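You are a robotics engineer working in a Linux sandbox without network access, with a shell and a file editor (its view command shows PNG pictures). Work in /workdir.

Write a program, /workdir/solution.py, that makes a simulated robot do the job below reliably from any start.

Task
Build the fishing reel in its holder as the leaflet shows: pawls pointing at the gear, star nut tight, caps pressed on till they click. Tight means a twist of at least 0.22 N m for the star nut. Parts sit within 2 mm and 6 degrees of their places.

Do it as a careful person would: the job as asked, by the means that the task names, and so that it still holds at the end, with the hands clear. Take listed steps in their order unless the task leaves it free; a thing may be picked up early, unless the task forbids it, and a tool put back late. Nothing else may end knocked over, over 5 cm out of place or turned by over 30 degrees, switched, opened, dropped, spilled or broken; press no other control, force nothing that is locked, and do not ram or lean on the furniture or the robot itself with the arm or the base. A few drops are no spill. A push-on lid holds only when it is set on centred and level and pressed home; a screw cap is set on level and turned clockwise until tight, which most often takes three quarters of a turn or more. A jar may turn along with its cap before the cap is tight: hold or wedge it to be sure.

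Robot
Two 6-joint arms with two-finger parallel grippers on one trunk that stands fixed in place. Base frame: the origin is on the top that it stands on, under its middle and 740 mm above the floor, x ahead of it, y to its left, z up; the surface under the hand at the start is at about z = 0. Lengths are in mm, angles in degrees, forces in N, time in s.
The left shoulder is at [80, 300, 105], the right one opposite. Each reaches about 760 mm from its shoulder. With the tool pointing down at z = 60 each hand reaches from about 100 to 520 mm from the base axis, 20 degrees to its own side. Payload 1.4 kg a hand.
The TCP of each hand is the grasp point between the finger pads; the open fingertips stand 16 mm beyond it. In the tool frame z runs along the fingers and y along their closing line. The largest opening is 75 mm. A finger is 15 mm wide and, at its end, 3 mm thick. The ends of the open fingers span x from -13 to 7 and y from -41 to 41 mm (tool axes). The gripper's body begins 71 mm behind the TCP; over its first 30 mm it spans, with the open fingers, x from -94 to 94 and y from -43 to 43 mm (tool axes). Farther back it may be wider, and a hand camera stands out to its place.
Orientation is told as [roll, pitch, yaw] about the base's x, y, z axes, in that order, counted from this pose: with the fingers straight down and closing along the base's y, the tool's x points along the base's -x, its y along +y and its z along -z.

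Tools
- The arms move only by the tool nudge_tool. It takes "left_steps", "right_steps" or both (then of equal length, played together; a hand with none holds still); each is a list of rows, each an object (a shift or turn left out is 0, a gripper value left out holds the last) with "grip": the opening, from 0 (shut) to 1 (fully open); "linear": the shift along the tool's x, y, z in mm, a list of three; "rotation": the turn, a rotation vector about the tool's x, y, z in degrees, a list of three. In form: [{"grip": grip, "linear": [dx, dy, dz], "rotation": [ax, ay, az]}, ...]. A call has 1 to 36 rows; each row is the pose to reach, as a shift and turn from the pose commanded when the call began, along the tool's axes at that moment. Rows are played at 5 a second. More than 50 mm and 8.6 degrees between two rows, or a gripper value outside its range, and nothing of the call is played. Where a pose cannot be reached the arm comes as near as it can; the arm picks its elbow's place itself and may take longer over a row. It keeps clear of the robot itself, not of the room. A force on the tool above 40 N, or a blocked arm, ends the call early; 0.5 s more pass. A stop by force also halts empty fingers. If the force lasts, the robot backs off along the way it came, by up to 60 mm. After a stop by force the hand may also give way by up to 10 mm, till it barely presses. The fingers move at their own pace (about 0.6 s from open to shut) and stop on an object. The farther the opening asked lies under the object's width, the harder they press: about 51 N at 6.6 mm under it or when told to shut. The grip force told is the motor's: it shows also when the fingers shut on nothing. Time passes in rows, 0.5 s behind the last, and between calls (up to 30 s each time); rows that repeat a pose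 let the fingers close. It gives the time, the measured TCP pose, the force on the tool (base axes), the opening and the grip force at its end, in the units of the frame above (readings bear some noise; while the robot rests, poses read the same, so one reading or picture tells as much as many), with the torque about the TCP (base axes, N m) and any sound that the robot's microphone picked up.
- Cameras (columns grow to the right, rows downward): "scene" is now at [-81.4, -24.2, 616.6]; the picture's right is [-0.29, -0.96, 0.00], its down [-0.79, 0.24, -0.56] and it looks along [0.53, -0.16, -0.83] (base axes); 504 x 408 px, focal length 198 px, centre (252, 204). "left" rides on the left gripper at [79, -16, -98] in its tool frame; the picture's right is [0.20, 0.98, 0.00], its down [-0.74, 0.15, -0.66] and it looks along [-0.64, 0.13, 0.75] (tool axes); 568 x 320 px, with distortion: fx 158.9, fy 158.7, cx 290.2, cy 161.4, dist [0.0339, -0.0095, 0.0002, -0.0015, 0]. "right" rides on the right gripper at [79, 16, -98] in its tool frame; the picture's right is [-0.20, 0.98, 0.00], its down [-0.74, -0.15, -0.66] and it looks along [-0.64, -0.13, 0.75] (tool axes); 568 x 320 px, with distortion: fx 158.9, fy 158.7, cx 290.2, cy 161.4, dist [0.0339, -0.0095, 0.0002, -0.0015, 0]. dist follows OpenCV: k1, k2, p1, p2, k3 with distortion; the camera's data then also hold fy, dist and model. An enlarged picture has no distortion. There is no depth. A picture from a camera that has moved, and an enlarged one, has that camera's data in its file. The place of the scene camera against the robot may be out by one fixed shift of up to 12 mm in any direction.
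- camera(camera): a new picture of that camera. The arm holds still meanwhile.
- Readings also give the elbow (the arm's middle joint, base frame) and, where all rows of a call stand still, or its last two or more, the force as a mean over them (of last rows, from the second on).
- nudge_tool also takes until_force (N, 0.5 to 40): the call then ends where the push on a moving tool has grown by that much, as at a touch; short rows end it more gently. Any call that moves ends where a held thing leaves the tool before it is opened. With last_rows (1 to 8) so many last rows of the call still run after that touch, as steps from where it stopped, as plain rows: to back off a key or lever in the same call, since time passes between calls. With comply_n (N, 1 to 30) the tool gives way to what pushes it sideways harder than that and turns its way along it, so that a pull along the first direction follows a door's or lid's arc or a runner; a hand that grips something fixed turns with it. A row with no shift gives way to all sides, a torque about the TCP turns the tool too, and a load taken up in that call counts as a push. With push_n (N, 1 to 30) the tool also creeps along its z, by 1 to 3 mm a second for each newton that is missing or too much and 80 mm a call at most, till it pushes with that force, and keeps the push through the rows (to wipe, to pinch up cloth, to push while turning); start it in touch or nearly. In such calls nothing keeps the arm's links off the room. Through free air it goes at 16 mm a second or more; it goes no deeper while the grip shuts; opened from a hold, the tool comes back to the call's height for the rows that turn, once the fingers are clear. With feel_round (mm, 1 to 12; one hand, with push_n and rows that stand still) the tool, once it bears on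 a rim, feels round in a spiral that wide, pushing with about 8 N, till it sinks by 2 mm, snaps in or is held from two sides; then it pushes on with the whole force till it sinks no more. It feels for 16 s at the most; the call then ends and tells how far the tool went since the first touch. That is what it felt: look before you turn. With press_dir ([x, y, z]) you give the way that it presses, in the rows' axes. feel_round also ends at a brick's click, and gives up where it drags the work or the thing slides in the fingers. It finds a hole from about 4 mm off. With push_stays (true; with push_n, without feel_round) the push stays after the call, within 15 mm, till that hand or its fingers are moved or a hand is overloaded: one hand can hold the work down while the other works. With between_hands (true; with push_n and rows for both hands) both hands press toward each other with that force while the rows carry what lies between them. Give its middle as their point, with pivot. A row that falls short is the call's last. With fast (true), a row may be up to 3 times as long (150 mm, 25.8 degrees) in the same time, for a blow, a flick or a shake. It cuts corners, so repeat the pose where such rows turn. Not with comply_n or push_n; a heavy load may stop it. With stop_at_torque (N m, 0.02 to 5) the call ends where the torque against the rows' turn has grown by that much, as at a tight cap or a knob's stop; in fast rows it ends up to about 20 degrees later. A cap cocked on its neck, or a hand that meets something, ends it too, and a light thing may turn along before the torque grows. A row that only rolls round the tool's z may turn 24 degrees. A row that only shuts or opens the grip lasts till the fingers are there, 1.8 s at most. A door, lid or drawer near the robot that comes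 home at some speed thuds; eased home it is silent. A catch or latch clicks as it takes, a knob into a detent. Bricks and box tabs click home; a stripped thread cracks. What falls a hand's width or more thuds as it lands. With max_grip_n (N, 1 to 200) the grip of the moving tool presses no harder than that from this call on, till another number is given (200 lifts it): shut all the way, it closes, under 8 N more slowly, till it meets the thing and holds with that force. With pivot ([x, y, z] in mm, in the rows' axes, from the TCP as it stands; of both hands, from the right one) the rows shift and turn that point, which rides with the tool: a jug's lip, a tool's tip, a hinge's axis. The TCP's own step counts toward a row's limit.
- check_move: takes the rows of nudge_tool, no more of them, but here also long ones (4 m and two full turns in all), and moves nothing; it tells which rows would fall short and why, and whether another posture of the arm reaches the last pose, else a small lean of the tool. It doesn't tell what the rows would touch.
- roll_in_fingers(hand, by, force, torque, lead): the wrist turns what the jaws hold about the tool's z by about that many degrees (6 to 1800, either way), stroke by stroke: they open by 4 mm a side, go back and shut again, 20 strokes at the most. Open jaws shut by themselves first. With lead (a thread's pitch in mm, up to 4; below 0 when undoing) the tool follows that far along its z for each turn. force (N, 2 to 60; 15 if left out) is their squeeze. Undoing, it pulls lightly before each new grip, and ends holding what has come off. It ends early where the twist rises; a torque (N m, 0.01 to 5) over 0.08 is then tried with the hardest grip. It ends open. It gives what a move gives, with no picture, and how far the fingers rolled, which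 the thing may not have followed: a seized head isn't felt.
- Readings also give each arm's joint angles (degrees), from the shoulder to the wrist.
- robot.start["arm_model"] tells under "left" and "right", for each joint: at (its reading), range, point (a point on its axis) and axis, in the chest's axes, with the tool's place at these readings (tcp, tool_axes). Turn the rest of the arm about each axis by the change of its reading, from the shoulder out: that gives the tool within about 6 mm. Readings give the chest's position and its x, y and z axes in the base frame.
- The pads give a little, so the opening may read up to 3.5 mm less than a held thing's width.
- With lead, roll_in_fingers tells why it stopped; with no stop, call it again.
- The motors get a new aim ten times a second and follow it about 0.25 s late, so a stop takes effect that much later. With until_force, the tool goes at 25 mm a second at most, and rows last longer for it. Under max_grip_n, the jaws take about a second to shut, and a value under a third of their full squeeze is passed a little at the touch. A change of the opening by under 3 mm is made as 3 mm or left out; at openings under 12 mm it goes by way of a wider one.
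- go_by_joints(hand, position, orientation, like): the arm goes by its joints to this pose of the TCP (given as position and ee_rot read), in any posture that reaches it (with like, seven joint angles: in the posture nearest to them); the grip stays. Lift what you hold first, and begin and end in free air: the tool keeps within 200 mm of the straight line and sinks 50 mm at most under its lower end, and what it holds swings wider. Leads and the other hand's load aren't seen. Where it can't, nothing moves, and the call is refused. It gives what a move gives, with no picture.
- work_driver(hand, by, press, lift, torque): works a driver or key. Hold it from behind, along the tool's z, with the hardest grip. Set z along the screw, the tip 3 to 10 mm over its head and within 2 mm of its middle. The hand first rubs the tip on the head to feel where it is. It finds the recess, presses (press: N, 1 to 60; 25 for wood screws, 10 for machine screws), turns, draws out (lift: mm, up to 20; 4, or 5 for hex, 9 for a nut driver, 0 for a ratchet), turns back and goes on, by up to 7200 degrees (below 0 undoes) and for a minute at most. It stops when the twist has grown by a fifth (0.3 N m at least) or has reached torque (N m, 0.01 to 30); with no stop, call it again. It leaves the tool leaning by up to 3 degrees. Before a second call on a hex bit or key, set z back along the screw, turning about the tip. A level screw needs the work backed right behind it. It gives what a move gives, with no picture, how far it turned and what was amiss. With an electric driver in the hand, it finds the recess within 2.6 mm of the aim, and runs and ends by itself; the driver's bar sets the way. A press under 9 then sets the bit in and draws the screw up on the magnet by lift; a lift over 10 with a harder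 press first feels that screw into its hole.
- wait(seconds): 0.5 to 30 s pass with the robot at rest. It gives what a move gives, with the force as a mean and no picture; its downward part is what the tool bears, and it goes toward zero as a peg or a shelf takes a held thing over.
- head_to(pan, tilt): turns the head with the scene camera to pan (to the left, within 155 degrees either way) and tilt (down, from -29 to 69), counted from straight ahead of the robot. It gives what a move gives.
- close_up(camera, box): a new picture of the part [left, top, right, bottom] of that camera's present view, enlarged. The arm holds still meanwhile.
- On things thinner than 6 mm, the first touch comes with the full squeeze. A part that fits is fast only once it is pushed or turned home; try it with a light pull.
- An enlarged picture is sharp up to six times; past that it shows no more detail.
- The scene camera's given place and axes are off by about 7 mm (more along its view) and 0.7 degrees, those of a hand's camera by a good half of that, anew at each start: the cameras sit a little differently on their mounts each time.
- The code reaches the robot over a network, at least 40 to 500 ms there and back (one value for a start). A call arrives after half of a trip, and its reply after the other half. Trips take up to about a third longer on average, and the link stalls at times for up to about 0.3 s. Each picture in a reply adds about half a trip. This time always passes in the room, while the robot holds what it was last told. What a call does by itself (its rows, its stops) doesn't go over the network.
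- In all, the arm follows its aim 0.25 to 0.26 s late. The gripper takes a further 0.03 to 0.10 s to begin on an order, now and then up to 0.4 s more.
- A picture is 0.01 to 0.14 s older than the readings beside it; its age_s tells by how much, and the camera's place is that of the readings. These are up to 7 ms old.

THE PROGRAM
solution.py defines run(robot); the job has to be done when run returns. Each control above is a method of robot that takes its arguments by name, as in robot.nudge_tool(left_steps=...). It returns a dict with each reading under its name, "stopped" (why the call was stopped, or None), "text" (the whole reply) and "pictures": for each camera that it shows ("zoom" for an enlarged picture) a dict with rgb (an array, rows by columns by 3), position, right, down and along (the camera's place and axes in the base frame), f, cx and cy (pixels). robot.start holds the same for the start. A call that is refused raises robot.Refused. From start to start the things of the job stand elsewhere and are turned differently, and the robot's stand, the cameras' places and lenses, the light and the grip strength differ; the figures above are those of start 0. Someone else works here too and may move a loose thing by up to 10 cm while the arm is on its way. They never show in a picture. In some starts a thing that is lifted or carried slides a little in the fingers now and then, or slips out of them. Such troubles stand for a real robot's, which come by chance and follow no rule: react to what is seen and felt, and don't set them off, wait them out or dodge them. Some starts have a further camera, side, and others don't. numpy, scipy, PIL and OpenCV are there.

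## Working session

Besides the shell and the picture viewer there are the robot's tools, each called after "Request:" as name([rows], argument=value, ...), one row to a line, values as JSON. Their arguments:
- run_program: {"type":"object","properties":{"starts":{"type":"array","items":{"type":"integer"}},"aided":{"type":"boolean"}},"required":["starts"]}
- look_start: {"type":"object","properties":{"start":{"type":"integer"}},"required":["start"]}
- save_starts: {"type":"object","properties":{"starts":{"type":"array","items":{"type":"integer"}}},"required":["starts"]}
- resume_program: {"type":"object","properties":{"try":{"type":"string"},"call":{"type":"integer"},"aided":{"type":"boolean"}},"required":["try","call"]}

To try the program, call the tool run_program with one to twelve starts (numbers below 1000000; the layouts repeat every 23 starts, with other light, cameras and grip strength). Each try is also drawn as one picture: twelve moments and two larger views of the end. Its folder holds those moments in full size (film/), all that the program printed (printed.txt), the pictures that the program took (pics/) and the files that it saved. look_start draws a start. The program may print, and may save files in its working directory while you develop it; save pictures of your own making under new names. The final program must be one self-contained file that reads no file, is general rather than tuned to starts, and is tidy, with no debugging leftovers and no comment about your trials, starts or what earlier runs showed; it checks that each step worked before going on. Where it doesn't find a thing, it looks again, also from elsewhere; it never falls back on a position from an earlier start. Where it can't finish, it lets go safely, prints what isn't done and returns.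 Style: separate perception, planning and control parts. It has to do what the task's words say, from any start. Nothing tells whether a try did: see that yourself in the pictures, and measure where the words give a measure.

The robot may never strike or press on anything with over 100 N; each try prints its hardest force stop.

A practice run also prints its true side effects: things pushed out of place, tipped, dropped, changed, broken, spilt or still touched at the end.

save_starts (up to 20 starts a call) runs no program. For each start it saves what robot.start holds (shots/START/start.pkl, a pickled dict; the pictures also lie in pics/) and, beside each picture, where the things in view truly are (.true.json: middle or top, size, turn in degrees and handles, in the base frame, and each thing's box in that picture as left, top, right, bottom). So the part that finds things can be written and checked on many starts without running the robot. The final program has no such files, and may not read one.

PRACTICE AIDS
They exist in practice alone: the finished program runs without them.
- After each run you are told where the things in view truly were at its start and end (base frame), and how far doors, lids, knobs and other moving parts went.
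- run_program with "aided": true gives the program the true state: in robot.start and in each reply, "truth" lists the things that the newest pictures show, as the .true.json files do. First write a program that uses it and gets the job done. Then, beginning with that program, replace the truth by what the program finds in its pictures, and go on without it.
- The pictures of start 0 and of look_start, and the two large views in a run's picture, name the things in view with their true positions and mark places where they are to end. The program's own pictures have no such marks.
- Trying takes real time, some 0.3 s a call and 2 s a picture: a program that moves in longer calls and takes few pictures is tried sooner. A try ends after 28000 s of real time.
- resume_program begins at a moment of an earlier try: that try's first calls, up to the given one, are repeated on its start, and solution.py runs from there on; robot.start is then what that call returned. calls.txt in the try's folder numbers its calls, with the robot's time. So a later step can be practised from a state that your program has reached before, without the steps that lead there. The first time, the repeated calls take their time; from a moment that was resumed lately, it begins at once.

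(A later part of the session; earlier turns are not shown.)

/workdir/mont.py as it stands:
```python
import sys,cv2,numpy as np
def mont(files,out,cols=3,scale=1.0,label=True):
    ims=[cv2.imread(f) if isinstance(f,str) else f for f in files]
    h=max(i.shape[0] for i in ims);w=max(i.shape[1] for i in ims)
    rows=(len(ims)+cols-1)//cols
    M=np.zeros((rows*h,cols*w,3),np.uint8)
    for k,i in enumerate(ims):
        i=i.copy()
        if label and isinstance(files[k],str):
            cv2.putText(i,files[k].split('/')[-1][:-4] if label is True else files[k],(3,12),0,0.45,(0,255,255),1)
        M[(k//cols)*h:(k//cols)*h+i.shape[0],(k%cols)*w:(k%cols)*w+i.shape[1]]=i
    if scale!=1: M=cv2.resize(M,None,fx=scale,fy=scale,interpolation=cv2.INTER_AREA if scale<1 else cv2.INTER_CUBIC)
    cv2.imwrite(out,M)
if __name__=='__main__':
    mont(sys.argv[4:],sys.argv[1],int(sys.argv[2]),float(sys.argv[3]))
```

```bash
cd /workdir && cat src/40_finding.py | sed -n 1,310p
```

```text
# ======================================================================================================
# Perception: finding the things on the table
# ======================================================================================================

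TABLE, BLUE, RED, WARM, DARK, PLAIN, UNSEEN = range(7)
TABLE_GREEN = np.array([102.0, 128.0, 96.0], np.float32)
PAINTS = {name: np.array([0, *weights, 0], np.float32) for name, weights in {
    "blue": (1, 0, 0, 0.3, 0.3), "red": (0, 1, 0.2, 0.3, 0.3), "brass": (0, 0.3, 1, 0.7, 0.7),
    "steel": (0.2, 0, 0.7, 0.9, 1), "sealed": (1, 0, 0.7, 0.9, 1), "black": (0.2, 0, 0.2, 1, 0.8),
    "ivory": (0, 0, 1, 0.3, 0.9), "wood": (0, 0.4, 1, 0.3, 0.3), "paper": (0.2, 0.5, 0.5, 0, 1)}.items()}
ON_TABLE = Doubt(spread((30, 30, 2), (0.3, 0.3, 20)))


def hues(view):
    """A view's colours without their cast, and how far each pixel's hue lies along and across that of the table."""
    smooth = cv2.GaussianBlur(view.rgb.astype(np.float32), (0, 0), 1.0) + 6
    coarse = smooth[::4, ::4]
    ground = view.on_plane(np.dstack(np.meshgrid(*(np.arange(0, n, 4) for n in view.size))), 0)
    green = (coarse[..., 1] > np.maximum(1.06 * coarse[..., 0], 1.03 * coarse[..., 2])) & (coarse[..., 1] > 35)
    green &= view.filled[::4, ::4] & (np.hypot(ground[..., 0] - 250, ground[..., 1]) < 700)
    if green.sum() > 50:
        smooth *= TABLE_GREEN / np.median(coarse[green], 0)
    usual = np.log(TABLE_GREEN[[0, 2]] / TABLE_GREEN[1])
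    hue = np.log(smooth[..., ::2] / smooth[..., 1:2]) / (usual @ usual)
    return smooth, hue @ usual, hue @ np.array([usual[1], -usual[0]])


def other_green(view, green):
    """Of the green pixels of a view, the wide areas whose green isn't that of the table."""
    _, along, across = hues(view)
    brighter = cv2.blur(((along - 2.5 * across - 1.95) * green).astype(np.float32), (21, 21)) > 0.001
    return green & (cv2.morphologyEx(brighter.astype(np.uint8), cv2.MORPH_OPEN, np.ones((41, 41), np.uint8)) > 0)


def sort_colours(view):
    """Tells for each pixel whether it shows the green table, and if not, roughly which colour it has."""
    smooth, along, across = hues(view)
    red, green, blue = cv2.split(smooth)
    washed_out = green > 1.5 * cv2.blur(green, (41, 41))
    table = (along > np.where(washed_out, 0.9, 0.38)) & (along < 2.5) & (np.abs(across) < 0.3 + 0.15 * along)
    tests = [~view.filled, table, (blue > 1.25 * red) & (blue > 1.05 * green),
             (red > 1.25 * green) & (red - green > 2.5 * (green - blue)) & (red > 45),
             smooth.max(2) < 58, (red > 1.3 * blue) & (red > 0.9 * green)]
    return np.select(tests, [UNSEEN, TABLE, BLUE, RED, DARK, WARM], PLAIN).astype(np.uint8)


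def painted_share(view, kind, pose):
    """How well the colours fit that a view shows where a thing would be."""
    part = view.around(pose(kind.shape.corners), 50, 2.0)
    colours = sort_colours(part)[silhouette(part, kind.shape, pose) > 0]
    colours = colours[(colours != TABLE) & (colours != UNSEEN)]
    return float(PAINTS[kind.paint][colours].mean()) if len(colours) else 0.0


def silhouette(view, shape, pose, margin=0.0, gap=0.0, mask=None):
    """The pixels that a shape covers, with a margin in pixels and a gap in mm around it."""
    mask = np.zeros(view.filled.shape, np.uint8) if mask is None else mask
    for piece in shape.pieces:
        points = pose(piece)
        points = points[(points - view.pose.p) @ view.pose.axis > 10]
        if len(points) > 2:
            hull = cv2.convexHull(np.round(np.clip(view.project(points), -20000, 20000)).astype(np.int32))
            cv2.fillConvexPoly(mask, hull, 1)
            border = margin + gap * view.f / max(norm(points.mean(0) - view.pose.p), 80.0)
            if border:
                cv2.polylines(mask, [hull], True, 1, 2 * math.ceil(border))
    return mask


def set_on_feet(view):
    """Corrects the place of a scene camera by the robot's own feet in its picture."""
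    coarse, fine = (view.around(FEET.corners, 70, finest) for finest in (0.6, 1.5))
    doubt = Doubt(spread(12, 0.8), about=view.pose.p)
    tries = slide_search(coarse, FEET, [Pose()], 70, slack=1.5)
    fits = [refine([coarse], FEET, pose, Pose(), doubt, widths=(4, 2, 1.2)) for pose in tries]
    if fits:
        fit = refine([fine], FEET, max(fits, key=lambda fit: fit.score).pose, Pose(), doubt, widths=(2, 1.2))
        if fit.score > 0.4 and fit.count > 40:
            return view.seen_from(fit.pose.inverse() @ view.pose)
    return view


def best_turn(view, shape, pose, others):
    """The turn about its own axis that lays a shape's marks on the most edges."""
    def suits(turn):
        turned = pose @ Pose(R=rot_z(turn))
        _, pixels, normals, weights = view.outline(shape.marks, turned, 4.0, [(shape, turned), *others])
        if len(pixels) < 6:
            return 0.0
        return weights @ match_edges(*view.edge_peaks(pixels, normals, 4), 0 * weights, 1.8)[1] / (weights.sum() + 10)
    return max(np.arange(-90, 90, 2.5), key=lambda turn: suits(turn) + 0.03 * (turn == 0))


def covered(view, shape, pose, patch):
    """Which pixels of a patch a shape covers."""
    part = view.around(pose(shape.corners), 2)
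    inside = patch + part.centre - view.centre
    return part.contains(inside) & (part.sample(silhouette(part, shape, pose, 1.5), inside) > 0)


def locate(view, shape, poses, reach, doubt, others=(), expected=None, finest=3.0, any_turn=False, in_plane=True):
    """The best fit of a shape near some poses: first on a coarse copy of the view, then on finer ones."""
    corners = np.concatenate([pose(shape.corners) for pose in poses[::1 + len(poses) // 6]])
    scale = min(1.6, 50 / shape.radius) * (2 if reach < 8 or not in_plane and shape.radius > 30 else 1)
    coarse, fine = (view.around(corners, reach + 4, k) for k in (scale, min(finest, 45 * finest / shape.radius)))
    keep = 12 if not in_plane else 3 if len(poses) > 1 or expected is not None else 1
    tries = slide_search(coarse, shape, poses, reach, others, keep, 1.0 if shape.radius < 30 else 2.0, in_plane)
    fits = [refine([coarse], shape, pose, expected or pose, doubt, others, (2.5, 1.5, 1.0), 3.0) for pose in tries]
    if not fits:
        return Fit(poses[0], 0.0, 0.0)
    best = max(fits, key=lambda fit: fit.score * math.sqrt(fit.count)).pose
    turn = Pose(R=rot_z(best_turn(coarse, shape, best, others) if any_turn and shape.marks else 0))
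    best, expected = best @ turn, (expected or best) @ turn
    if fine.f > 3 * coarse.f:
        best = refine([fine.shrunk(math.sqrt(coarse.f / fine.f))], shape, best, expected, doubt, others, (2.5, 1.5), 3.0).pose
    return refine([fine], shape, best, expected, doubt, others, (2.0, 1.4, 1.0), 3.0)


def place_upright(view, kind, point, reach, others=(), yaws=None):
    yaws = kind.yaws(min(20.0, 800 / kind.shape.radius)) if yaws is None else yaws
    return locate(view, kind.shape, [Pose(point, rot_z(yaw)) for yaw in yaws], reach, ON_TABLE, others, any_turn=True)


def place_over(view, kind, patch, point, others, finest=3.0):
    """Fits a kind near a point so that it covers a patch of pixels: how well that is borne out, and the fit."""
    shape, poses = kind.shape, []
    for yaw in kind.yaws(10):
        pose = Pose(point, rot_z(yaw))
        middle = pose(shape.cloud.mean(0))
        poses.append(pose.shifted(view.on_plane(patch.mean(0), middle[2]) - middle))
    poses.sort(key=lambda pose: -covered(view, shape, pose, patch).mean())
    searches = [([pose], 5) for pose in poses[:12]] + [(poses, 5 + shape.radius)]
    fits = [locate(view, shape, *search, ON_TABLE, others, finest=finest) for search in searches]
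    ranks = [fit.score * fit.count ** 0.25 * covered(view, shape, fit.pose, patch).mean() for fit in fits]
    return max(ranks), fits[np.argmax(ranks)]


def best_lie(view, thing, others):
    """Of all the ways that a part may stand or lie, the kind and the fit that a close view bears out best."""
    finder = Finder(view)
    near = silhouette(view, *thing.placed, gap=6.0) > 0
    patch = np.argwhere(near & (PAINTS[thing.kind.paint][finder.colours] > 0.6))[:, ::-1]
    if len(patch) < 12:
        return thing.kind, Fit(thing.pose, 0.0, 0.0)
    fits = {kind: place_over(view, kind, patch, thing.pose.p, others, 6.0) for kind in lies_of(thing.kind)}
    kind = max(fits, key=lambda kind: fits[kind][0])
    return kind, fits[kind][1]


def find_on_top(view, kind, shelf, others):
    """Looks for a part on top of a large thing, clear of some others; returns the best sighting or None."""
    height = shelf.pose.p[2] + SHELVES[shelf.kind]

    def off_shelf(points):
        return shelf.kind.shape.distances(shelf.pose.inverse()(points))

    def rests(shape, pose):
        return (off_shelf(pose.p[None])[0] < 1 and hidden_share(shape, pose.raised(0.5), pose.p + 2000 * UP, others) < 0.15
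                and hidden_share(shape, pose.raised(0.5), view.pose.p, others) < 0.5
                and all(norm(place.p - pose.p) > 5 for _, place in others))

    spots = shelf.pose([(x, y, SHELVES[shelf.kind]) for x, y in itertools.product(range(-75, 90, 30), repeat=2)])
    spots = spots[(off_shelf(spots) < 15) & view.contains(view.project(spots))]
    fits = [(lie, place_upright(view, lie, spot, 22, others)) for lie in lies_of(kind) for spot in spots]
    found = [Sighting({lie: (fit.score * painted_share(view, lie, fit.pose), fit.pose)}, height) for lie, fit in fits
             if fit.score > 0.3 and fit.count > 25 and rests(lie.shape, fit.pose.raised(height - fit.pose.p[2]))]
    return max(found, key=lambda sighting: sighting.merit, default=None)


def right_way_round(view, kind, pose, others):
    """A thing's pose, or another one if the thing suits the view clearly better when it is turned."""
    kept, turned = (place_upright(view, kind, pose.p, 25, others, yaws) for yaws in ([pose.yaw], None))
    better = turned.score > kept.score + 0.04 and abs(wrap(turned.pose.yaw - pose.yaw)) > 8
    return Pose(flat(turned.pose.p), rot_z(turned.pose.yaw)) if better else pose


class Sighting:
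    """Something seen on a surface at some height: for each kind that it might be, how well that suits (0 to 1) and a pose."""

    def __init__(self, guesses, height=0.0):
        ranked, self.height = sorted(guesses, key=lambda kind: guesses[kind][0]), height
        self.kind, self.merits = ranked[-1], {kind.upright: guesses[kind][0] for kind in ranked}
        self.merit, self.pose = guesses[self.kind]


class Finder:
    """Explains a view thing by thing, the large ones first."""

    def __init__(self, view):
        self.view, self.colours = view, sort_colours(view)
        self.explained = np.zeros(view.filled.shape, np.uint8)
        self.known = []
        for shape, pose in view.blockers:
            self.colours[silhouette(view, shape, pose, 0.012 * view.f) > 0] = UNSEEN

    def explain(self, shape, pose, gap=2.0):
        silhouette(self.view, shape, pose, 1.5, gap, self.explained)
        self.known.append((shape, pose))

    def from_above(self, grid):
        """The colours that points show."""
        pixels = self.view.project(grid)
        return np.where(self.view.contains(pixels) & ((grid - self.view.pose.p) @ self.view.pose.axis > 1),
                        self.view.sample(self.colours, pixels), UNSEEN)

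    def paint_share(self, kind, pose):
        colours = self.colours[(silhouette(self.view, kind.shape, pose) > 0) & (self.explained == 0)]
        colours = colours[(colours != TABLE) & (colours != UNSEEN)]
        return float(PAINTS[kind.paint][colours].mean()) if len(colours) else 0.0

    def judge(self, kind, fit):
        """How well a fit suits, by its edges, its colours and how much of it is seen."""
        top = fit.pose.raised(min(kind.shape.height, 16.0))(0.6 * kind.shape.radius * round_directions(12))
        seen = np.mean(self.from_above(top) != UNSEEN)
        return Sighting({kind: (fit.score * self.paint_share(kind, fit.pose) * min(1.0, 0.3 + seen), fit.pose)})

    def leaflet(self):
        """Looks for a leaning white board with table in front of it."""
        def rows(across):
            return np.array([(x, -97 + share * (97 + LEAFLET_TOP), 265 * share) for x in across for share in shares(4)[:, 0]])
        face, beside = rows(np.linspace(-195, 195, 7)), rows((-230, 230))
        front = np.array([(x, -112, 0) for x in np.linspace(-195, 195, 7)])
        places = np.array(list(itertools.product(range(100, 1000, 20), range(-700, 700, 20), [0])), float)
        best = (0.0, places[0], 0)
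        for yaw in range(-170, 0, 5):
            near = places[np.mean(self.from_above(places[:, None] + front @ rot_z(-yaw)) == TABLE, 1) > 0.25]
            near = near[PAINTS["paper"][self.from_above(near[:, None] + face[::4] @ rot_z(-yaw))].mean(1) > 0.2]
            on, off = (PAINTS["paper"][self.from_above(near[:, None] + points @ rot_z(-yaw))].mean(1)
                       for points in (face, beside))
            merit = on - 0.3 * off + 0.3 * np.mean(self.from_above(near[:, None] + front @ rot_z(-yaw)) == TABLE, 1)
            if len(near) and merit.max() > best[0]:
                best = (float(merit.max()), near[merit.argmax()], yaw)
        fit = place_upright(self.view, LEAFLET, best[1], 35, yaws=best[2] + np.arange(-6, 7, 2))
        return Sighting({LEAFLET: (fit.score * min(best[0], 1.0), fit.pose)})

    def large(self, kind, middle, reach):
        """Looks for a large thing by its colour and then by its outline."""
        radius = LARGE_KINDS[kind]
        steps = np.arange(-reach - 2 * radius, reach + 2 * radius, 4.0)
        grid = np.dstack(np.meshgrid(middle[0] + steps, middle[1] + steps, [min(kind.shape.height, 16.0)]))
        colours = self.from_above(grid)
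        paint = np.where(self.view.sample(self.explained, self.view.project(grid)), 0, PAINTS[kind.paint][colours])
        inner, outer = (cv2.GaussianBlur(paint, (0, 0), k * radius / 4) for k in (0.45, 1.1))
        merit = (inner - 0.6 * outer) * (cv2.GaussianBlur((colours == TABLE).astype(np.float32), (0, 0), radius / 4) > 0.15)
        tops = np.argwhere((merit == ndimage.maximum_filter(merit, int(radius / 4))) & (merit > 0.18))
        tops = sorted(tops, key=lambda top: -merit[top[0], top[1]])[:4]
        fits = [place_upright(self.view, kind, flat(grid[row, column]), 0.6 * radius, self.known) for row, column in tops]
        return max((self.judge(kind, fit) for fit in fits), key=lambda found: found.merit, default=None)

    def blobs(self, hidden=0.2):
        """Unexplained patches of a small part's size, with table around them and at most some share of that hidden.

        Returns the middle and the pixels of each.
        """
        foreign = (self.colours != TABLE) & (self.colours != UNSEEN) & (self.explained == 0)
        foreign = cv2.morphologyEx(foreign.astype(np.uint8), cv2.MORPH_CLOSE, np.ones((3, 3), np.uint8))
        _, labels, boxes, middles = cv2.connectedComponentsWithStats(foreign)
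        found = []
        for label in 1 + np.flatnonzero(boxes[1:, 4] > 12):
            left, top, width, height, area = boxes[label]
            point = self.view.on_plane(middles[label], 8)
            scale = self.view.scale(point)
            if not 30 < area / scale ** 2 < 4500 or max(width, height) > 130 * scale or norm(point) > 1100:
                continue
            circle = middles[label] + (0.6 * max(width, height) + 3 * scale) * round_directions(24)[:, :2]
            around = self.view.sample(self.colours, circle)
            if np.mean(around == TABLE) > 0.3 and np.mean(around == UNSEEN) < hidden:
                pixels = np.argwhere(labels[top:top + height, left:left + width] == label)[:, ::-1] + [left, top]
                found.append((middles[label], pixels))
        return sorted(found, key=lambda blob: -len(blob[1]))

    def identify(self, pixels, kinds):
        """Tries each kind on a patch."""
        guesses = {}
        for kind in kinds:
            paint = float(PAINTS[kind.paint][self.view.sample(self.colours, pixels)].mean())
            point = self.view.on_plane(pixels.mean(0), 0.75 * kind.shape.height)
            scale = self.view.scale(point)
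            span = np.ptp(pixels, axis=0).max() / scale
            if paint < 0.35 or span < 0.7 * kind.shape.radius:
                continue
            others = [(shape, pose) for shape, pose in self.known if norm(pose.p - point) < shape.radius + 2 * shape.height]
            if kind is kind.upright:
                fit = place_upright(self.view, kind, flat(point), 6 + 0.3 * span, others)
            else:
                fit = place_over(self.view, kind, pixels, flat(point), others)[1]
            inside = covered(self.view, kind.shape, fit.pose, pixels)
            if inside.any() and fit.count > 8:
                paint = float(PAINTS[kind.paint][self.view.sample(self.colours, pixels[inside])].mean())
                guesses[kind] = (fit.score * paint * inside.mean() ** 0.5, fit.pose)
        return Sighting(guesses) if guesses else None

    def small(self, kinds, wanted=lambda point: True):
        """All small things at places that are wanted."""
        found, tried = [], set()
        for _ in range(2):
            for middle, pixels in self.blobs():
                pixels = pixels[self.view.sample(self.explained, pixels) == 0]
                mark = (len(pixels), *np.round(middle))
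                if mark not in tried and len(pixels) > 12 and wanted(self.view.on_plane(middle, 8)):
                    tried.add(mark)
                    sighting = self.identify(pixels, kinds)
                    if sighting and sighting.merit > 0.3:
                        found.append(sighting)
                        self.explain(sighting.kind.shape, sighting.pose)
        return found
```

```bash
cd /workdir && cat src/25_parts.py; cat show.py; cat lab.py
```

```text
# ======================================================================================================
# The things of the job, and the hand
# ======================================================================================================

SPINDLE_TOP = 98.0
PAWL_PIN, PAWL_PIN_TOP = 35.0, 16.7
GUARD_PINS, GUARD_PIN_TOP = -68.2, 19.7
HANDLE_PIN, HANDLE_PIN_TOP = 41.2, 57.0
HOLDER_TOP = 18.0
REST_TOP = 15.0
FINGERTIP = 16.0
LEAFLET_TOP = 57.0


def pin(radius, chamfer, z0, z1, at):
    return Lathe([(radius, z0), (radius, z1 - chamfer), (radius - chamfer, z1)],
                 rings=[(radius - chamfer, z1, 1.5), (radius, z1 - chamfer, 0.4)], at=at, weight=1.8)


def bush(radius, height, bevel, bore, mouth, foot=1.0, printed=()):
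    """A plain ring with a bevelled rim and a countersunk bore; foot tells how well its lower edge shows."""
    wall = [(radius, 0), (radius, height - bevel), (radius - bevel, height)]
    hole = [(bore, 0), (bore, height - mouth + bore), (mouth, height)]
    rings = [(radius, 0, foot)] + [(r, z, 1.0) for r, z in wall[1:] + hole[1:]] + [(r, height, 1.5) for r in printed]
    return Shape([Lathe(wall, hole, rings)])


def guide_block(axes, inner, outer, sides, top_inner):
    def level(start, z):
        return [axes @ [r, w, z] for r, w in ((start, sides[0]), (outer, sides[0]), (outer, sides[1]), (start, sides[1]))]
    return [Block(level(inner, HOLDER_TOP), level(inner, 24), show="sides bottom"),
            Block(level(inner, 24), level(top_inner, 30), show="top sides")]


def holder_shape():
    solids = [Block.box(-80, 80, -85, 95, 0, HOLDER_TOP)]
    solids += [Block.box(80 * s, 100 * s, -7, 17, 0, 4, weight=0.3) for s in (-1, 1)]
    for direction in (35, 145, 215, 325):
        solids += guide_block(rot_z(direction), 61.3, 72, (-8, 8), 65)
    for sign in (-1, 1):
        solids += guide_block(np.diag([sign, 1, 1]), 8.7, 20, (65.5, 76.2), 12)
    return Shape(solids)


def plate_shape():
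    dish = Lathe([(60, 0), (60, 15.2)], [(56.65, 5.5), (56.65, 15.2)],
                 [(60, 0, 1), (60, 15.2, 1), (56.65, 15.2, 0.6), (56.65, 5.5, 0.3)])
    spindle = Lathe([(6, 5.5), (6, 72.7), (5, 72.7), (5, 97), (4, SPINDLE_TOP)], weight=1.5,
                    rings=[(9.05, 6.8, 1), (5, 72.7, 0.7), (5, 97, 0.5), (4, SPINDLE_TOP, 1.5)])
    pins = [pin(3.0, 1.0, 5.5, PAWL_PIN_TOP, (s * PAWL_PIN, 0)) for s in (-1, 1)]
    pins += [pin(3.45, 1.35, 4.6, GUARD_PIN_TOP, (s * 18, GUARD_PINS)) for s in (-1, 1)]
    lug, stem = Block.box(-25.7, 25.7, -76.9, -54, 0, 4.6), Block.box(-7, 7, 58, 81, 0, 12.2)
    return Shape([dish, spindle, lug, stem, Bar(-34, 34, 81, 84.6, 0, 15, 1.6, 0.7)] + pins)


def spool_shape():
    body = Lathe([(54, 0), (54, 3), (46, 3), (46, 20.5), (54, 20.5), (54, 23.65), (17.9, 23.65), (17.9, 36)],
                 [(6.4, 0), (6.4, 27.7), (12.5, 27.7), (12.5, 34.8), (13.7, 36)],
                 [(54, 0, 1), (54, 23.65, 1), (17.9, 23.65, 0.5), (17.6, 36, 1.5), (13.7, 36, 1.5),
                  (12.5, 27.7, 0.7), (6.4, 27.7, 1)])
    pins = [pin(3.95, 1.3, 23.65, HANDLE_PIN_TOP, (s * HANDLE_PIN, 0)) for s in (-1, 1)]
    dots = [Lathe([], at=38.24 * heading(a), rings=[(4.85, 23.65, 0.7)]) for a in (45, 90, 135, 225, 270, 315)]
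    return Shape([body] + pins + dots, Shape(pins + dots))


def guard_shape():
    legs = [Lathe([(7, 0), (7, 15.6), (4.45, 20.5), (4.45, 32.4)], [(4.8, 0), (3.7, 1.1), (3.7, 15)],
                  [(7, 0, 0.5), (7, 15.6, 1), (3.7, 1.1, 1.5)], (s * 18, 0)) for s in (-1, 1)]
    return Shape([Bar(-22.8, 22.8, -5.9, 5.9, 32.3, 41, 1.65, 1.5)] + legs)


def pawl_shape():
    def teardrop(radius, z):
        start = math.degrees(math.acos(radius / 15.2))
        return [(15.2, 0, z)] + [radius * heading(a) + z * UP for a in np.linspace(start, 360 - start, 15)]
    return Shape([Block(teardrop(7.3, 0), teardrop(7.3, 9), show="top"), Lines(teardrop(7.5, 0), True, 0.4),
                  Lathe([], rings=[(3.83, 9, 1), (3.27, 8.4, 0.6)])])


def gear_shape():
    teeth = np.array([(16.85 if k % 2 else 19.25) * heading(11.25 * k) for k in range(32)])
    return Shape([Lines(teeth + 8.3 * UP, True), Lines(teeth, True, 0.6),
                  Lathe([(16.85, 0), (16.85, 8.3)], [(6.2, 0), (6.2, 8.3)], weight=0),
                  Lathe([(10, 8.3), (10, 9)], [(6.2, 8.3), (6.5, 9)], [(6.5, 9, 1.5), (6.15, 8.5, 1), (10, 9, 0.2)])])


def nut_shape():
    arm = np.array([(9, -4.4, 0), (20.3, -2.35, 0), (22, 0, 0), (20.3, 2.35, 0), (9, 4.4, 0)])
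    hub = Lathe([(10.7, 0), (10.7, 11)], [(5.5, 0), (5.5, 11)], [(5.5, 11, 2), (10.7, 11, 0.4), (10.7, 0, 0.5)])
    return Shape([hub] + [Block.prism((arm @ rot_z(60 * k).T)[:, :2], 1.5, 10.5, show="top bottom") for k in range(6)])


def washer_shape(z=0.0):
    rings = [(17, z + 3, 1), (17, z, 0.5), (6.6, z + 3, 1.5), (6.6, z, 0.7)]
    return Shape([Lathe([(17, z), (17, z + 3)], [(6.6, z), (6.6, z + 3)], rings)])


def cap_shape(radius, bore):
    rings = [(radius, 0, 1), (bore + 1.1, 0, 0.7), (bore, 1.1, 1.5)]
    return Shape([Lathe([(radius, 0), (radius, 13)], [(bore + 1.1, 0), (bore, 1.1), (bore, 8)], rings, rounded=radius / 2)])


def rest_shape():
    return Shape([Block.box(-30, 30, -25, 25, 0, 5), Block.box(-6.8, 6.8, -25, 25, 5, REST_TOP)])


def finger_solids(gap):
    """Both fingers in the tool's frame: wedges with a flat side toward the camera."""
    levels = [(FINGERTIP, -6.2, 6.4, 2.5), (-12.2, -26.2, 7.2, 7.05), (-25, -38, 7.35, 12.3), (-37, -58, 7.5, 17.2),
              (-50, -94, 7.7, 22.5), (-58, -94, 7.8, 25.5)]
    solids = []
    for sign in (-1, 1):
        rings = [[(x, sign * (gap / 2 + y), z) for x, y in ((far, 0), (near, 0), (near, thick), (far, thick))]
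                 for z, far, near, thick in levels]
        solids += [Block(a, b, weight=0) for a, b in zip(rings, rings[1:])]
        solids += [Lines([ring[2] for ring in rings[4::-1]] + [rings[0][1]] + [ring[0] for ring in rings[:3]])]
    return solids


@functools.lru_cache(maxsize=64)
def hand_shape(gap):
    rack, body = (max(least, gap / 2 + 26) for least in (36.0, 43.0))
    return Shape(finger_solids(gap) + [Block.box(-95, 9, -rack, rack, -71, -61, weight=0),
                                       Block.box(-95, 9, -body, body, -104, -71, weight=0)])


def lens_of(sign):
    return 84, -17 * sign, -103


@functools.lru_cache(maxsize=2)
def camera_shape(sign):
    lens = lens_of(sign)
    return Shape([Capsule((-10, 0, -114), lens, 8), Capsule(lens, lens, 21), Capsule((-44, 0, -110), (-44, 0, -140), 30)])


@functools.lru_cache(maxsize=32)
def hand_points(sign, gap):
    return np.concatenate([hand_shape(gap).cloud[::19], np.unique(hand_shape(gap).corners, axis=0), camera_shape(sign).cloud[::2]])


def feet_shape():
    """The mast's foot and the plates that the arms stand on."""
    solids = [Lathe([(50, 0), (50, 40), (44, 40), (44, 58), (31, 58), (31, 105)], rings=[(50, 0, 1)])]
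    for side in (-300, 300):
        solids += [Block.box(25, 95, side - 100, side + 100, 0, 0.5, show="top")]
        solids += [Lathe([], at=(x, side + y), rings=[(3, 0, 1.5)]) for x in (40, 80) for y in (-90, -50, 50, 90)]
    return Shape(solids)


def leaflet_shape():
    board = [[(-210, y - 2, z), (210, y - 2, z), (210, y, z), (-210, y, z)] for y, z in ((-94.5, 0), (LEAFLET_TOP, 265))]
    stand = [[(-210, y0, z), (210, y0, z), (210, y1, z), (-210, y1, z)] for y0, y1, z in ((-94, 96, 0), (2, 4, 170))]
    rim = [board[0][0], board[0][1], board[1][1], board[1][0]]
    return Shape([Block(*board, weight=0), Block(*stand, weight=0), Lines(np.array(rim) - [0, 0.2, 0], True)])


FEET = feet_shape()
MAST = Shape([Capsule((0, 0, 105), (-160, 0, 560), 20)] + [Capsule((60, y, 30), (60, y, 105), 42) for y in (-300, 300)])
OVER_FEET = Shape([Block.box(25, 95, y - 100, y + 100, -55, 55) for y in (-300, 300)])  # the robot keeps its hands out of it
HEAD = Shape([Capsule((-125, -50, 600), (-125, 50, 600), 55)])


class Kind:
    """A kind of thing. It looks the same after a turn by its period (0: it is round)."""

    def __init__(self, name, shape, paint, period=0.0, count=1, weight=0.0):
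        self.name, self.shape, self.paint = name, shape, paint
        self.period, self.count, self.weight = period, count, weight
        self.upright = self

    def yaws(self, step):
        return np.arange(0, self.period, self.period / math.ceil(self.period / step)) if self.period else [0.0]


class Tipped(Kind):
    """A kind as it is on the table when it is turned about its axis and then tipped toward x by an angle.

    The origin is under the place on its axis where it is best taken.
    """

    def __init__(self, kind, angle, period=360.0, turn=0.0, place=None, shape=None):
        shape, axes = shape or kind.shape, rot_y(angle) @ rot_z(turn)
        corners = shape.corners @ axes.T
        origin = (place or shape.height / 2) * axes[0, 2], (corners[:, 1].min() + corners[:, 1].max()) / 2, corners[:, 2].min()
        self.inner = Pose(-np.array(origin), axes)
        super().__init__("tipped " + kind.name, Shape([Placed(shape, self.inner)]), kind.paint, period)
        self.upright, self.angle, self.turn, self.place = kind, angle, turn, place

    def raised_by(self, angle):
        return Tipped(self.upright, self.angle - angle, 360.0, self.turn, self.place)


LEAFLET = Kind("leaflet", leaflet_shape(), "paper", 360)
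HOLDER = Kind("holder", holder_shape(), "wood", 360)
PLATE = Kind("back plate", plate_shape(), "black", 360, weight=3.0)
PAWL = Kind("pawl", pawl_shape(), "steel", 360, 2)
GEAR = Kind("gear", gear_shape(), "brass", 22.5)
BEARING = Kind("bearing", bush(12, 8, 0.6, 6.5, 7.5, 0.4, (8.1, 10.33)), "sealed", count=2)
SPOOL = Kind("spool", spool_shape(), "red", 180, weight=1.5)
REST = Kind("washer rest", rest_shape(), "wood", 180)
WASHER = Kind("cork washer", washer_shape(), "wood")
REST_WITH_WASHER = Kind("cork washer on its rest", Shape(REST.shape.solids + washer_shape(REST_TOP).solids), "wood", 180)
PRESSURE_PLATE = Kind("pressure plate", bush(17.15, 8, 0.5, 6.4, 7.4, 0.4), "steel")
SLEEVE = Kind("sleeve", bush(10, 12, 0.45, 6.4, 7.4), "black")
NUT = Kind("star nut", nut_shape(), "brass", 60)
SPINDLE_CAP = Kind("spindle cap", cap_shape(9.5, 5.1), "red")
HANDLE = Kind("handle", bush(9, 25, 0.4, 4.35, 5.65), "ivory", count=2)
HANDLE_CAP = Kind("handle cap", cap_shape(8, 4.2), "blue", count=2)
GUARD = Kind("line guard", guard_shape(), "steel", 180)
LARGE_KINDS = {HOLDER: 85, PLATE: 60, SPOOL: 54}
SMALL_KINDS = (PAWL, GEAR, BEARING, REST_WITH_WASHER, PRESSURE_PLATE, SLEEVE, NUT, SPINDLE_CAP, HANDLE, HANDLE_CAP, GUARD)
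LYING_PAWL = Tipped(PAWL, 90, 180, turn=180, shape=bush(7.4, 9, 0.3, 3.27, 3.83))
LYING_GUARD, UPENDED_GUARD = Tipped(GUARD, 92, turn=90, place=36.6), Tipped(GUARD, 180, 180, turn=90, place=8.0)
LYING_ROUNDS = (*(Tipped(kind, 90, 180) for kind in (BEARING, SLEEVE, HANDLE)), Tipped(SPINDLE_CAP, 90), Tipped(HANDLE_CAP, 90))
UPENDED_CAPS = Tipped(SPINDLE_CAP, 180, 0), Tipped(HANDLE_CAP, 180, 0)
FALLEN_KINDS = (WASHER, LYING_GUARD, UPENDED_GUARD, LYING_PAWL, *LYING_ROUNDS, *UPENDED_CAPS)
SHELVES = {HOLDER: HOLDER_TOP, PLATE: 5.5, SPOOL: 23.65}


def lies_of(kind):
    """All the ways that a part may stand or lie."""
    return [kind.upright] + [other for other in FALLEN_KINDS if other.upright is kind.upright is not other]
from lab import *
a=sys.argv;show(a[1],[int(x) for x in a[4:]],int(a[2]),w=int(a[3]))
import glob,pickle,sys,time,json,os
for _f in sorted(glob.glob('/workdir/src/*.py')):
    if _f.split('/')[-1][:2]<os.environ.get('UPTO','99'): exec(compile(open(_f).read(),_f,'exec'))
from mont import mont
np.set_printoptions(precision=2,suppress=True,linewidth=160)
def draw(view,shape,pose,others=(),gain=1.0,up=1,im=None,col=(0,255,255),spacing=5):
    if im is None:
        im=(255*(view.rgb[:,:,::-1]/255.)**(1/gain)).astype('u1').copy()
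        if up!=1: im=cv2.resize(im,None,fx=up,fy=up,interpolation=cv2.INTER_CUBIC)
    for u,v in view.outline(shape,pose,spacing,others)[1]:
        cv2.circle(im,(int(((u+.5)*up-.5)*16),int(((v+.5)*up-.5)*16)),8,col,-1,cv2.LINE_AA,4)
    return im
def tagged(run):
    L=pickle.load(open(run+'/log.pkl','rb'));out=[]
    for e in L:
        if e[0]=='go': rd=e[-1];side=e[1]
        if e[0]=='tag': out.append(dict(name=e[1],P=e[2],rd=rd,side=side,pics=[],run=run))
        if e[0]=='pic' and e[2] is not None and out: out[-1]['pics'].append(e[-1]['pictures']['zoom'])
    return out
def toolpose(r,s):
    e=r[s+'_ee_rot'];return Pose(r[s+'_position'],rot_z(e[2])@rot_y(e[1])@rot_x(e[0])@TOOL_DOWN)
def undist(p,z=2):
    K=np.array([[p['f'],0,p['cx']-.5],[0,p['fy'],p['cy']-.5],[0,0,1]]);K2=np.array([[p['f']*z,0,283.5],[0,p['f']*z,119.5],[0,0,1]])
    m=cv2.initUndistortRectifyMap(K,np.array(p['dist'],float),None,K2,(568,320),cv2.CV_32FC1)
    return dict(p,rgb=cv2.remap(p['rgb'],*m,cv2.INTER_CUBIC),f=p['f']*z,cx=284,cy=120)
NAMES={'reel back plate':'plate','check pawl':'pawl','ratchet gear':'gear','ball bearing':'bearing','line spool':'spool','cork washer':'washer','pressure plate':'pplate','spacer sleeve':'sleeve','reel handle':'handle','line guard':'guard','star nut':'star','spindle cap':'scap','handle cap':'hcap'}
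def truth(s):
    th={}
    for f in glob.glob(f'/workdir/shots/{s}/pics/*.true.json'):
        for t in json.load(open(f))['things']: th[(t['name'],tuple(t['centre']))]=t
    return list(th.values())
def unpack(e):
    rgb=cv2.imdecode(e['png'],1)[:,:,::-1].copy()
    return View(rgb,e['f'],e['centre'],Pose(*e['pose']),(),cv2.imdecode(e['filled'],0)>0)
def loadlog(run): return pickle.load(open(run+'/log.pkl','rb'))
try: KINDS={'reel back plate':PLATE,'check pawl':PAWL,'ratchet gear':GEAR,'ball bearing':BEARING,'line spool':SPOOL,'cork washer':WASHER,'pressure plate':PRESSURE_PLATE,'spacer sleeve':SLEEVE,'reel handle':HANDLE,'line guard':GUARD,'star nut':NUT,'spindle cap':SPINDLE_CAP,'handle cap':HANDLE_CAP,'washer rest':REST}
except NameError: pass
def detect_all(v):
    F=Finder(v);res=[]
    for k,r in((HOLDER,85),(PLATE,60),(SPOOL,54)):
        g=F.large(k,(300,0),700,r)
        if g and g.merit>0.25: F.explain(k.shape,g.pose,4);res.append(g)
    return res+F.small()
def true_view(v,T,res=None,tol=60):
    from scipy.optimize import least_squares
    res=res or detect_all(v);A=[];B=[]
    for g in res:
        if g.merit<.45 or g.kind in(HOLDER,PLATE,PAWL): continue
        kk=REST if g.kind is REST_WITH_WASHER else g.kind
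        c=[np.array(t['centre']) for t in T if KINDS.get(t['name']) is kk]
        if not c: continue
        c=min(c,key=lambda c:norm(flat(c-g.pose.p)));z=kk.shape.height*.75
        if norm(flat(c-g.pose.p))<tol: A.append(v.project(g.pose.p+z*UP));B.append(flat(c)+z*UP)
    A=np.array(A);B=np.array(B)
    def mv(x):
        w=copy.copy(v);w.pose=v.pose.turned(rotation(x[3:])).shifted(x[:3]);return w
    r=least_squares(lambda x:np.r_[(mv(x).project(B)-A).ravel()/.7,x/[10,10,10,2,2,2]],np.zeros(6),loss='soft_l1')
    return mv(r.x),r.x,np.abs(r.fun[:-6]).mean()*.7,len(A)
def topview(v,x0,x1,y0,y1,z=0,k=2,grid=20):
    G=np.dstack(np.meshgrid(np.arange(x0,x1,1/k),np.arange(y1,y0,-1/k),[z]));im=cv2.remap(v.rgb[:,:,::-1],v.project(G).astype('f4'),None,cv2.INTER_CUBIC)
    im=(255*(im/255)**.6).astype('u1')
    for x in range(math.ceil(x0/grid)*grid,x1,grid):
        cv2.putText(im,str(x),(int((x-x0)*k)-8,10),0,.33,(0,255,255))
        for y in range(math.ceil(y0/grid)*grid,y1,grid): cv2.circle(im,(int((x-x0)*k),int((y1-y)*k)),1,(0,255,255),-1);cv2.putText(im,str(y),(0,int((y1-y)*k)+3),0,.33,(0,255,255))
    return im
def tv(s,tag,i):
    e=[e for e in loadlog(f'runs/013_start{s}') if e['tag']==tag][i];v=unpack(e);v.pose=Pose(*pickle.load(open('v/trueposes.pkl','rb'))[s,tag,i]);v.e=e;return v
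def sideview(v,o,u0,u1,z0,z1,k=2,grid=20,e=None):
    o=np.array(o,float)
    if e is None: e=unit(np.cross(flat(o-v.pose.p),UP))
    G=np.dstack(np.meshgrid(np.arange(u0,u1,1/k),np.arange(z1,z0,-1/k)));G=o+G[...,:1]*e+G[...,1:]*UP
    im=cv2.remap(v.rgb[:,:,::-1],v.project(G).astype('f4'),None,cv2.INTER_CUBIC);im=(255*(im/255)**.5).astype('u1')
    for x in range(math.ceil(u0/grid)*grid,u1,grid):
        cv2.putText(im,str(x),(int((x-u0)*k)-8,10),0,.33,(0,255,255))
        for y in range(math.ceil(z0/grid)*grid,z1,grid): cv2.circle(im,(int((x-u0)*k),int((z1-y)*k)),1,(0,255,255),-1);cv2.putText(im,str(y),(0,int((z1-y)*k)+3),0,.33,(0,255,255))
    print('across',e,'elev',math.degrees(math.atan2(v.pose.p[2]-o[2],norm(flat(v.pose.p-o)))))
    return im
for _k in FALLEN_KINDS[1:]: _k.name+=f' {_k.angle}'+'b'*(_k.turn<0)
def allkinds(): return {k.name:k for k in [*globals().values(),*FALLEN_KINDS] if isinstance(k,Kind)}
def dbg(run,n):
    e=pickle.load(open(glob.glob(f'/workdir/runs/{run}/dbg/{n:04d}.pkl')[0],'rb'));v=unpack(e)
    if 'gap' in e: v.blockers=[(hand_shape(round(e['gap'],1)),Pose())]
    return e,v
def show(run,ns,cols=3,out='/workdir/v/a.png',w=568,gain=1.3):
    ims=[];K=allkinds()
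    for n in ns:
        e,v=dbg(run,n);k=min(w/v.size[0],w*.8/v.size[1])
        if k<1: v=v.shrunk(k)
        up=k if k>1 else 1
        im=draw(v,FEET,Pose((0,0,-1e5)),gain=gain,up=up)
        for nm,p,R in e['items']: draw(v,K[nm].shape,Pose(p,R),im=im,up=up,spacing=7/up)
        cv2.putText(im,f"{n} {e['tag']} "+','.join(i[0][:8] for i in e['items']),(3,12),0,.45,(0,255,255));ims.append(im)
    mont(ims,out,cols)
class FakeRobot:
    class Refused(Exception): pass
    def __init__(s,n=1): s.start=pickle.load(open(f'/workdir/shots/{n}/start.pkl','rb'))
def load_state(run,k):
    st=pickle.load(open(glob.glob(f'/workdir/runs/{run}/state{k}.pkl')[0],'rb'));b=Builder(FakeRobot());K=allkinds()
    for nm,p,R,state,m,u in st['things']:
        t=Thing(K[nm],Pose(p,R),{K[a]:v for a,v in m.items()},u);t.state=state;b.scene.things.append(t)
    b.scene.bare,b.scene.foreign,b.scene.searched=st['maps'];b.scene.map_clutter()
    for a,x in zip(b.arms,st['arms']):
        a.aim,a.trail,a.posture.errors,a.posture.covariance=x[:4];a.posture.read=a.aim.copy();a.eye.mount=Pose(*x[4:6])
    return b
```

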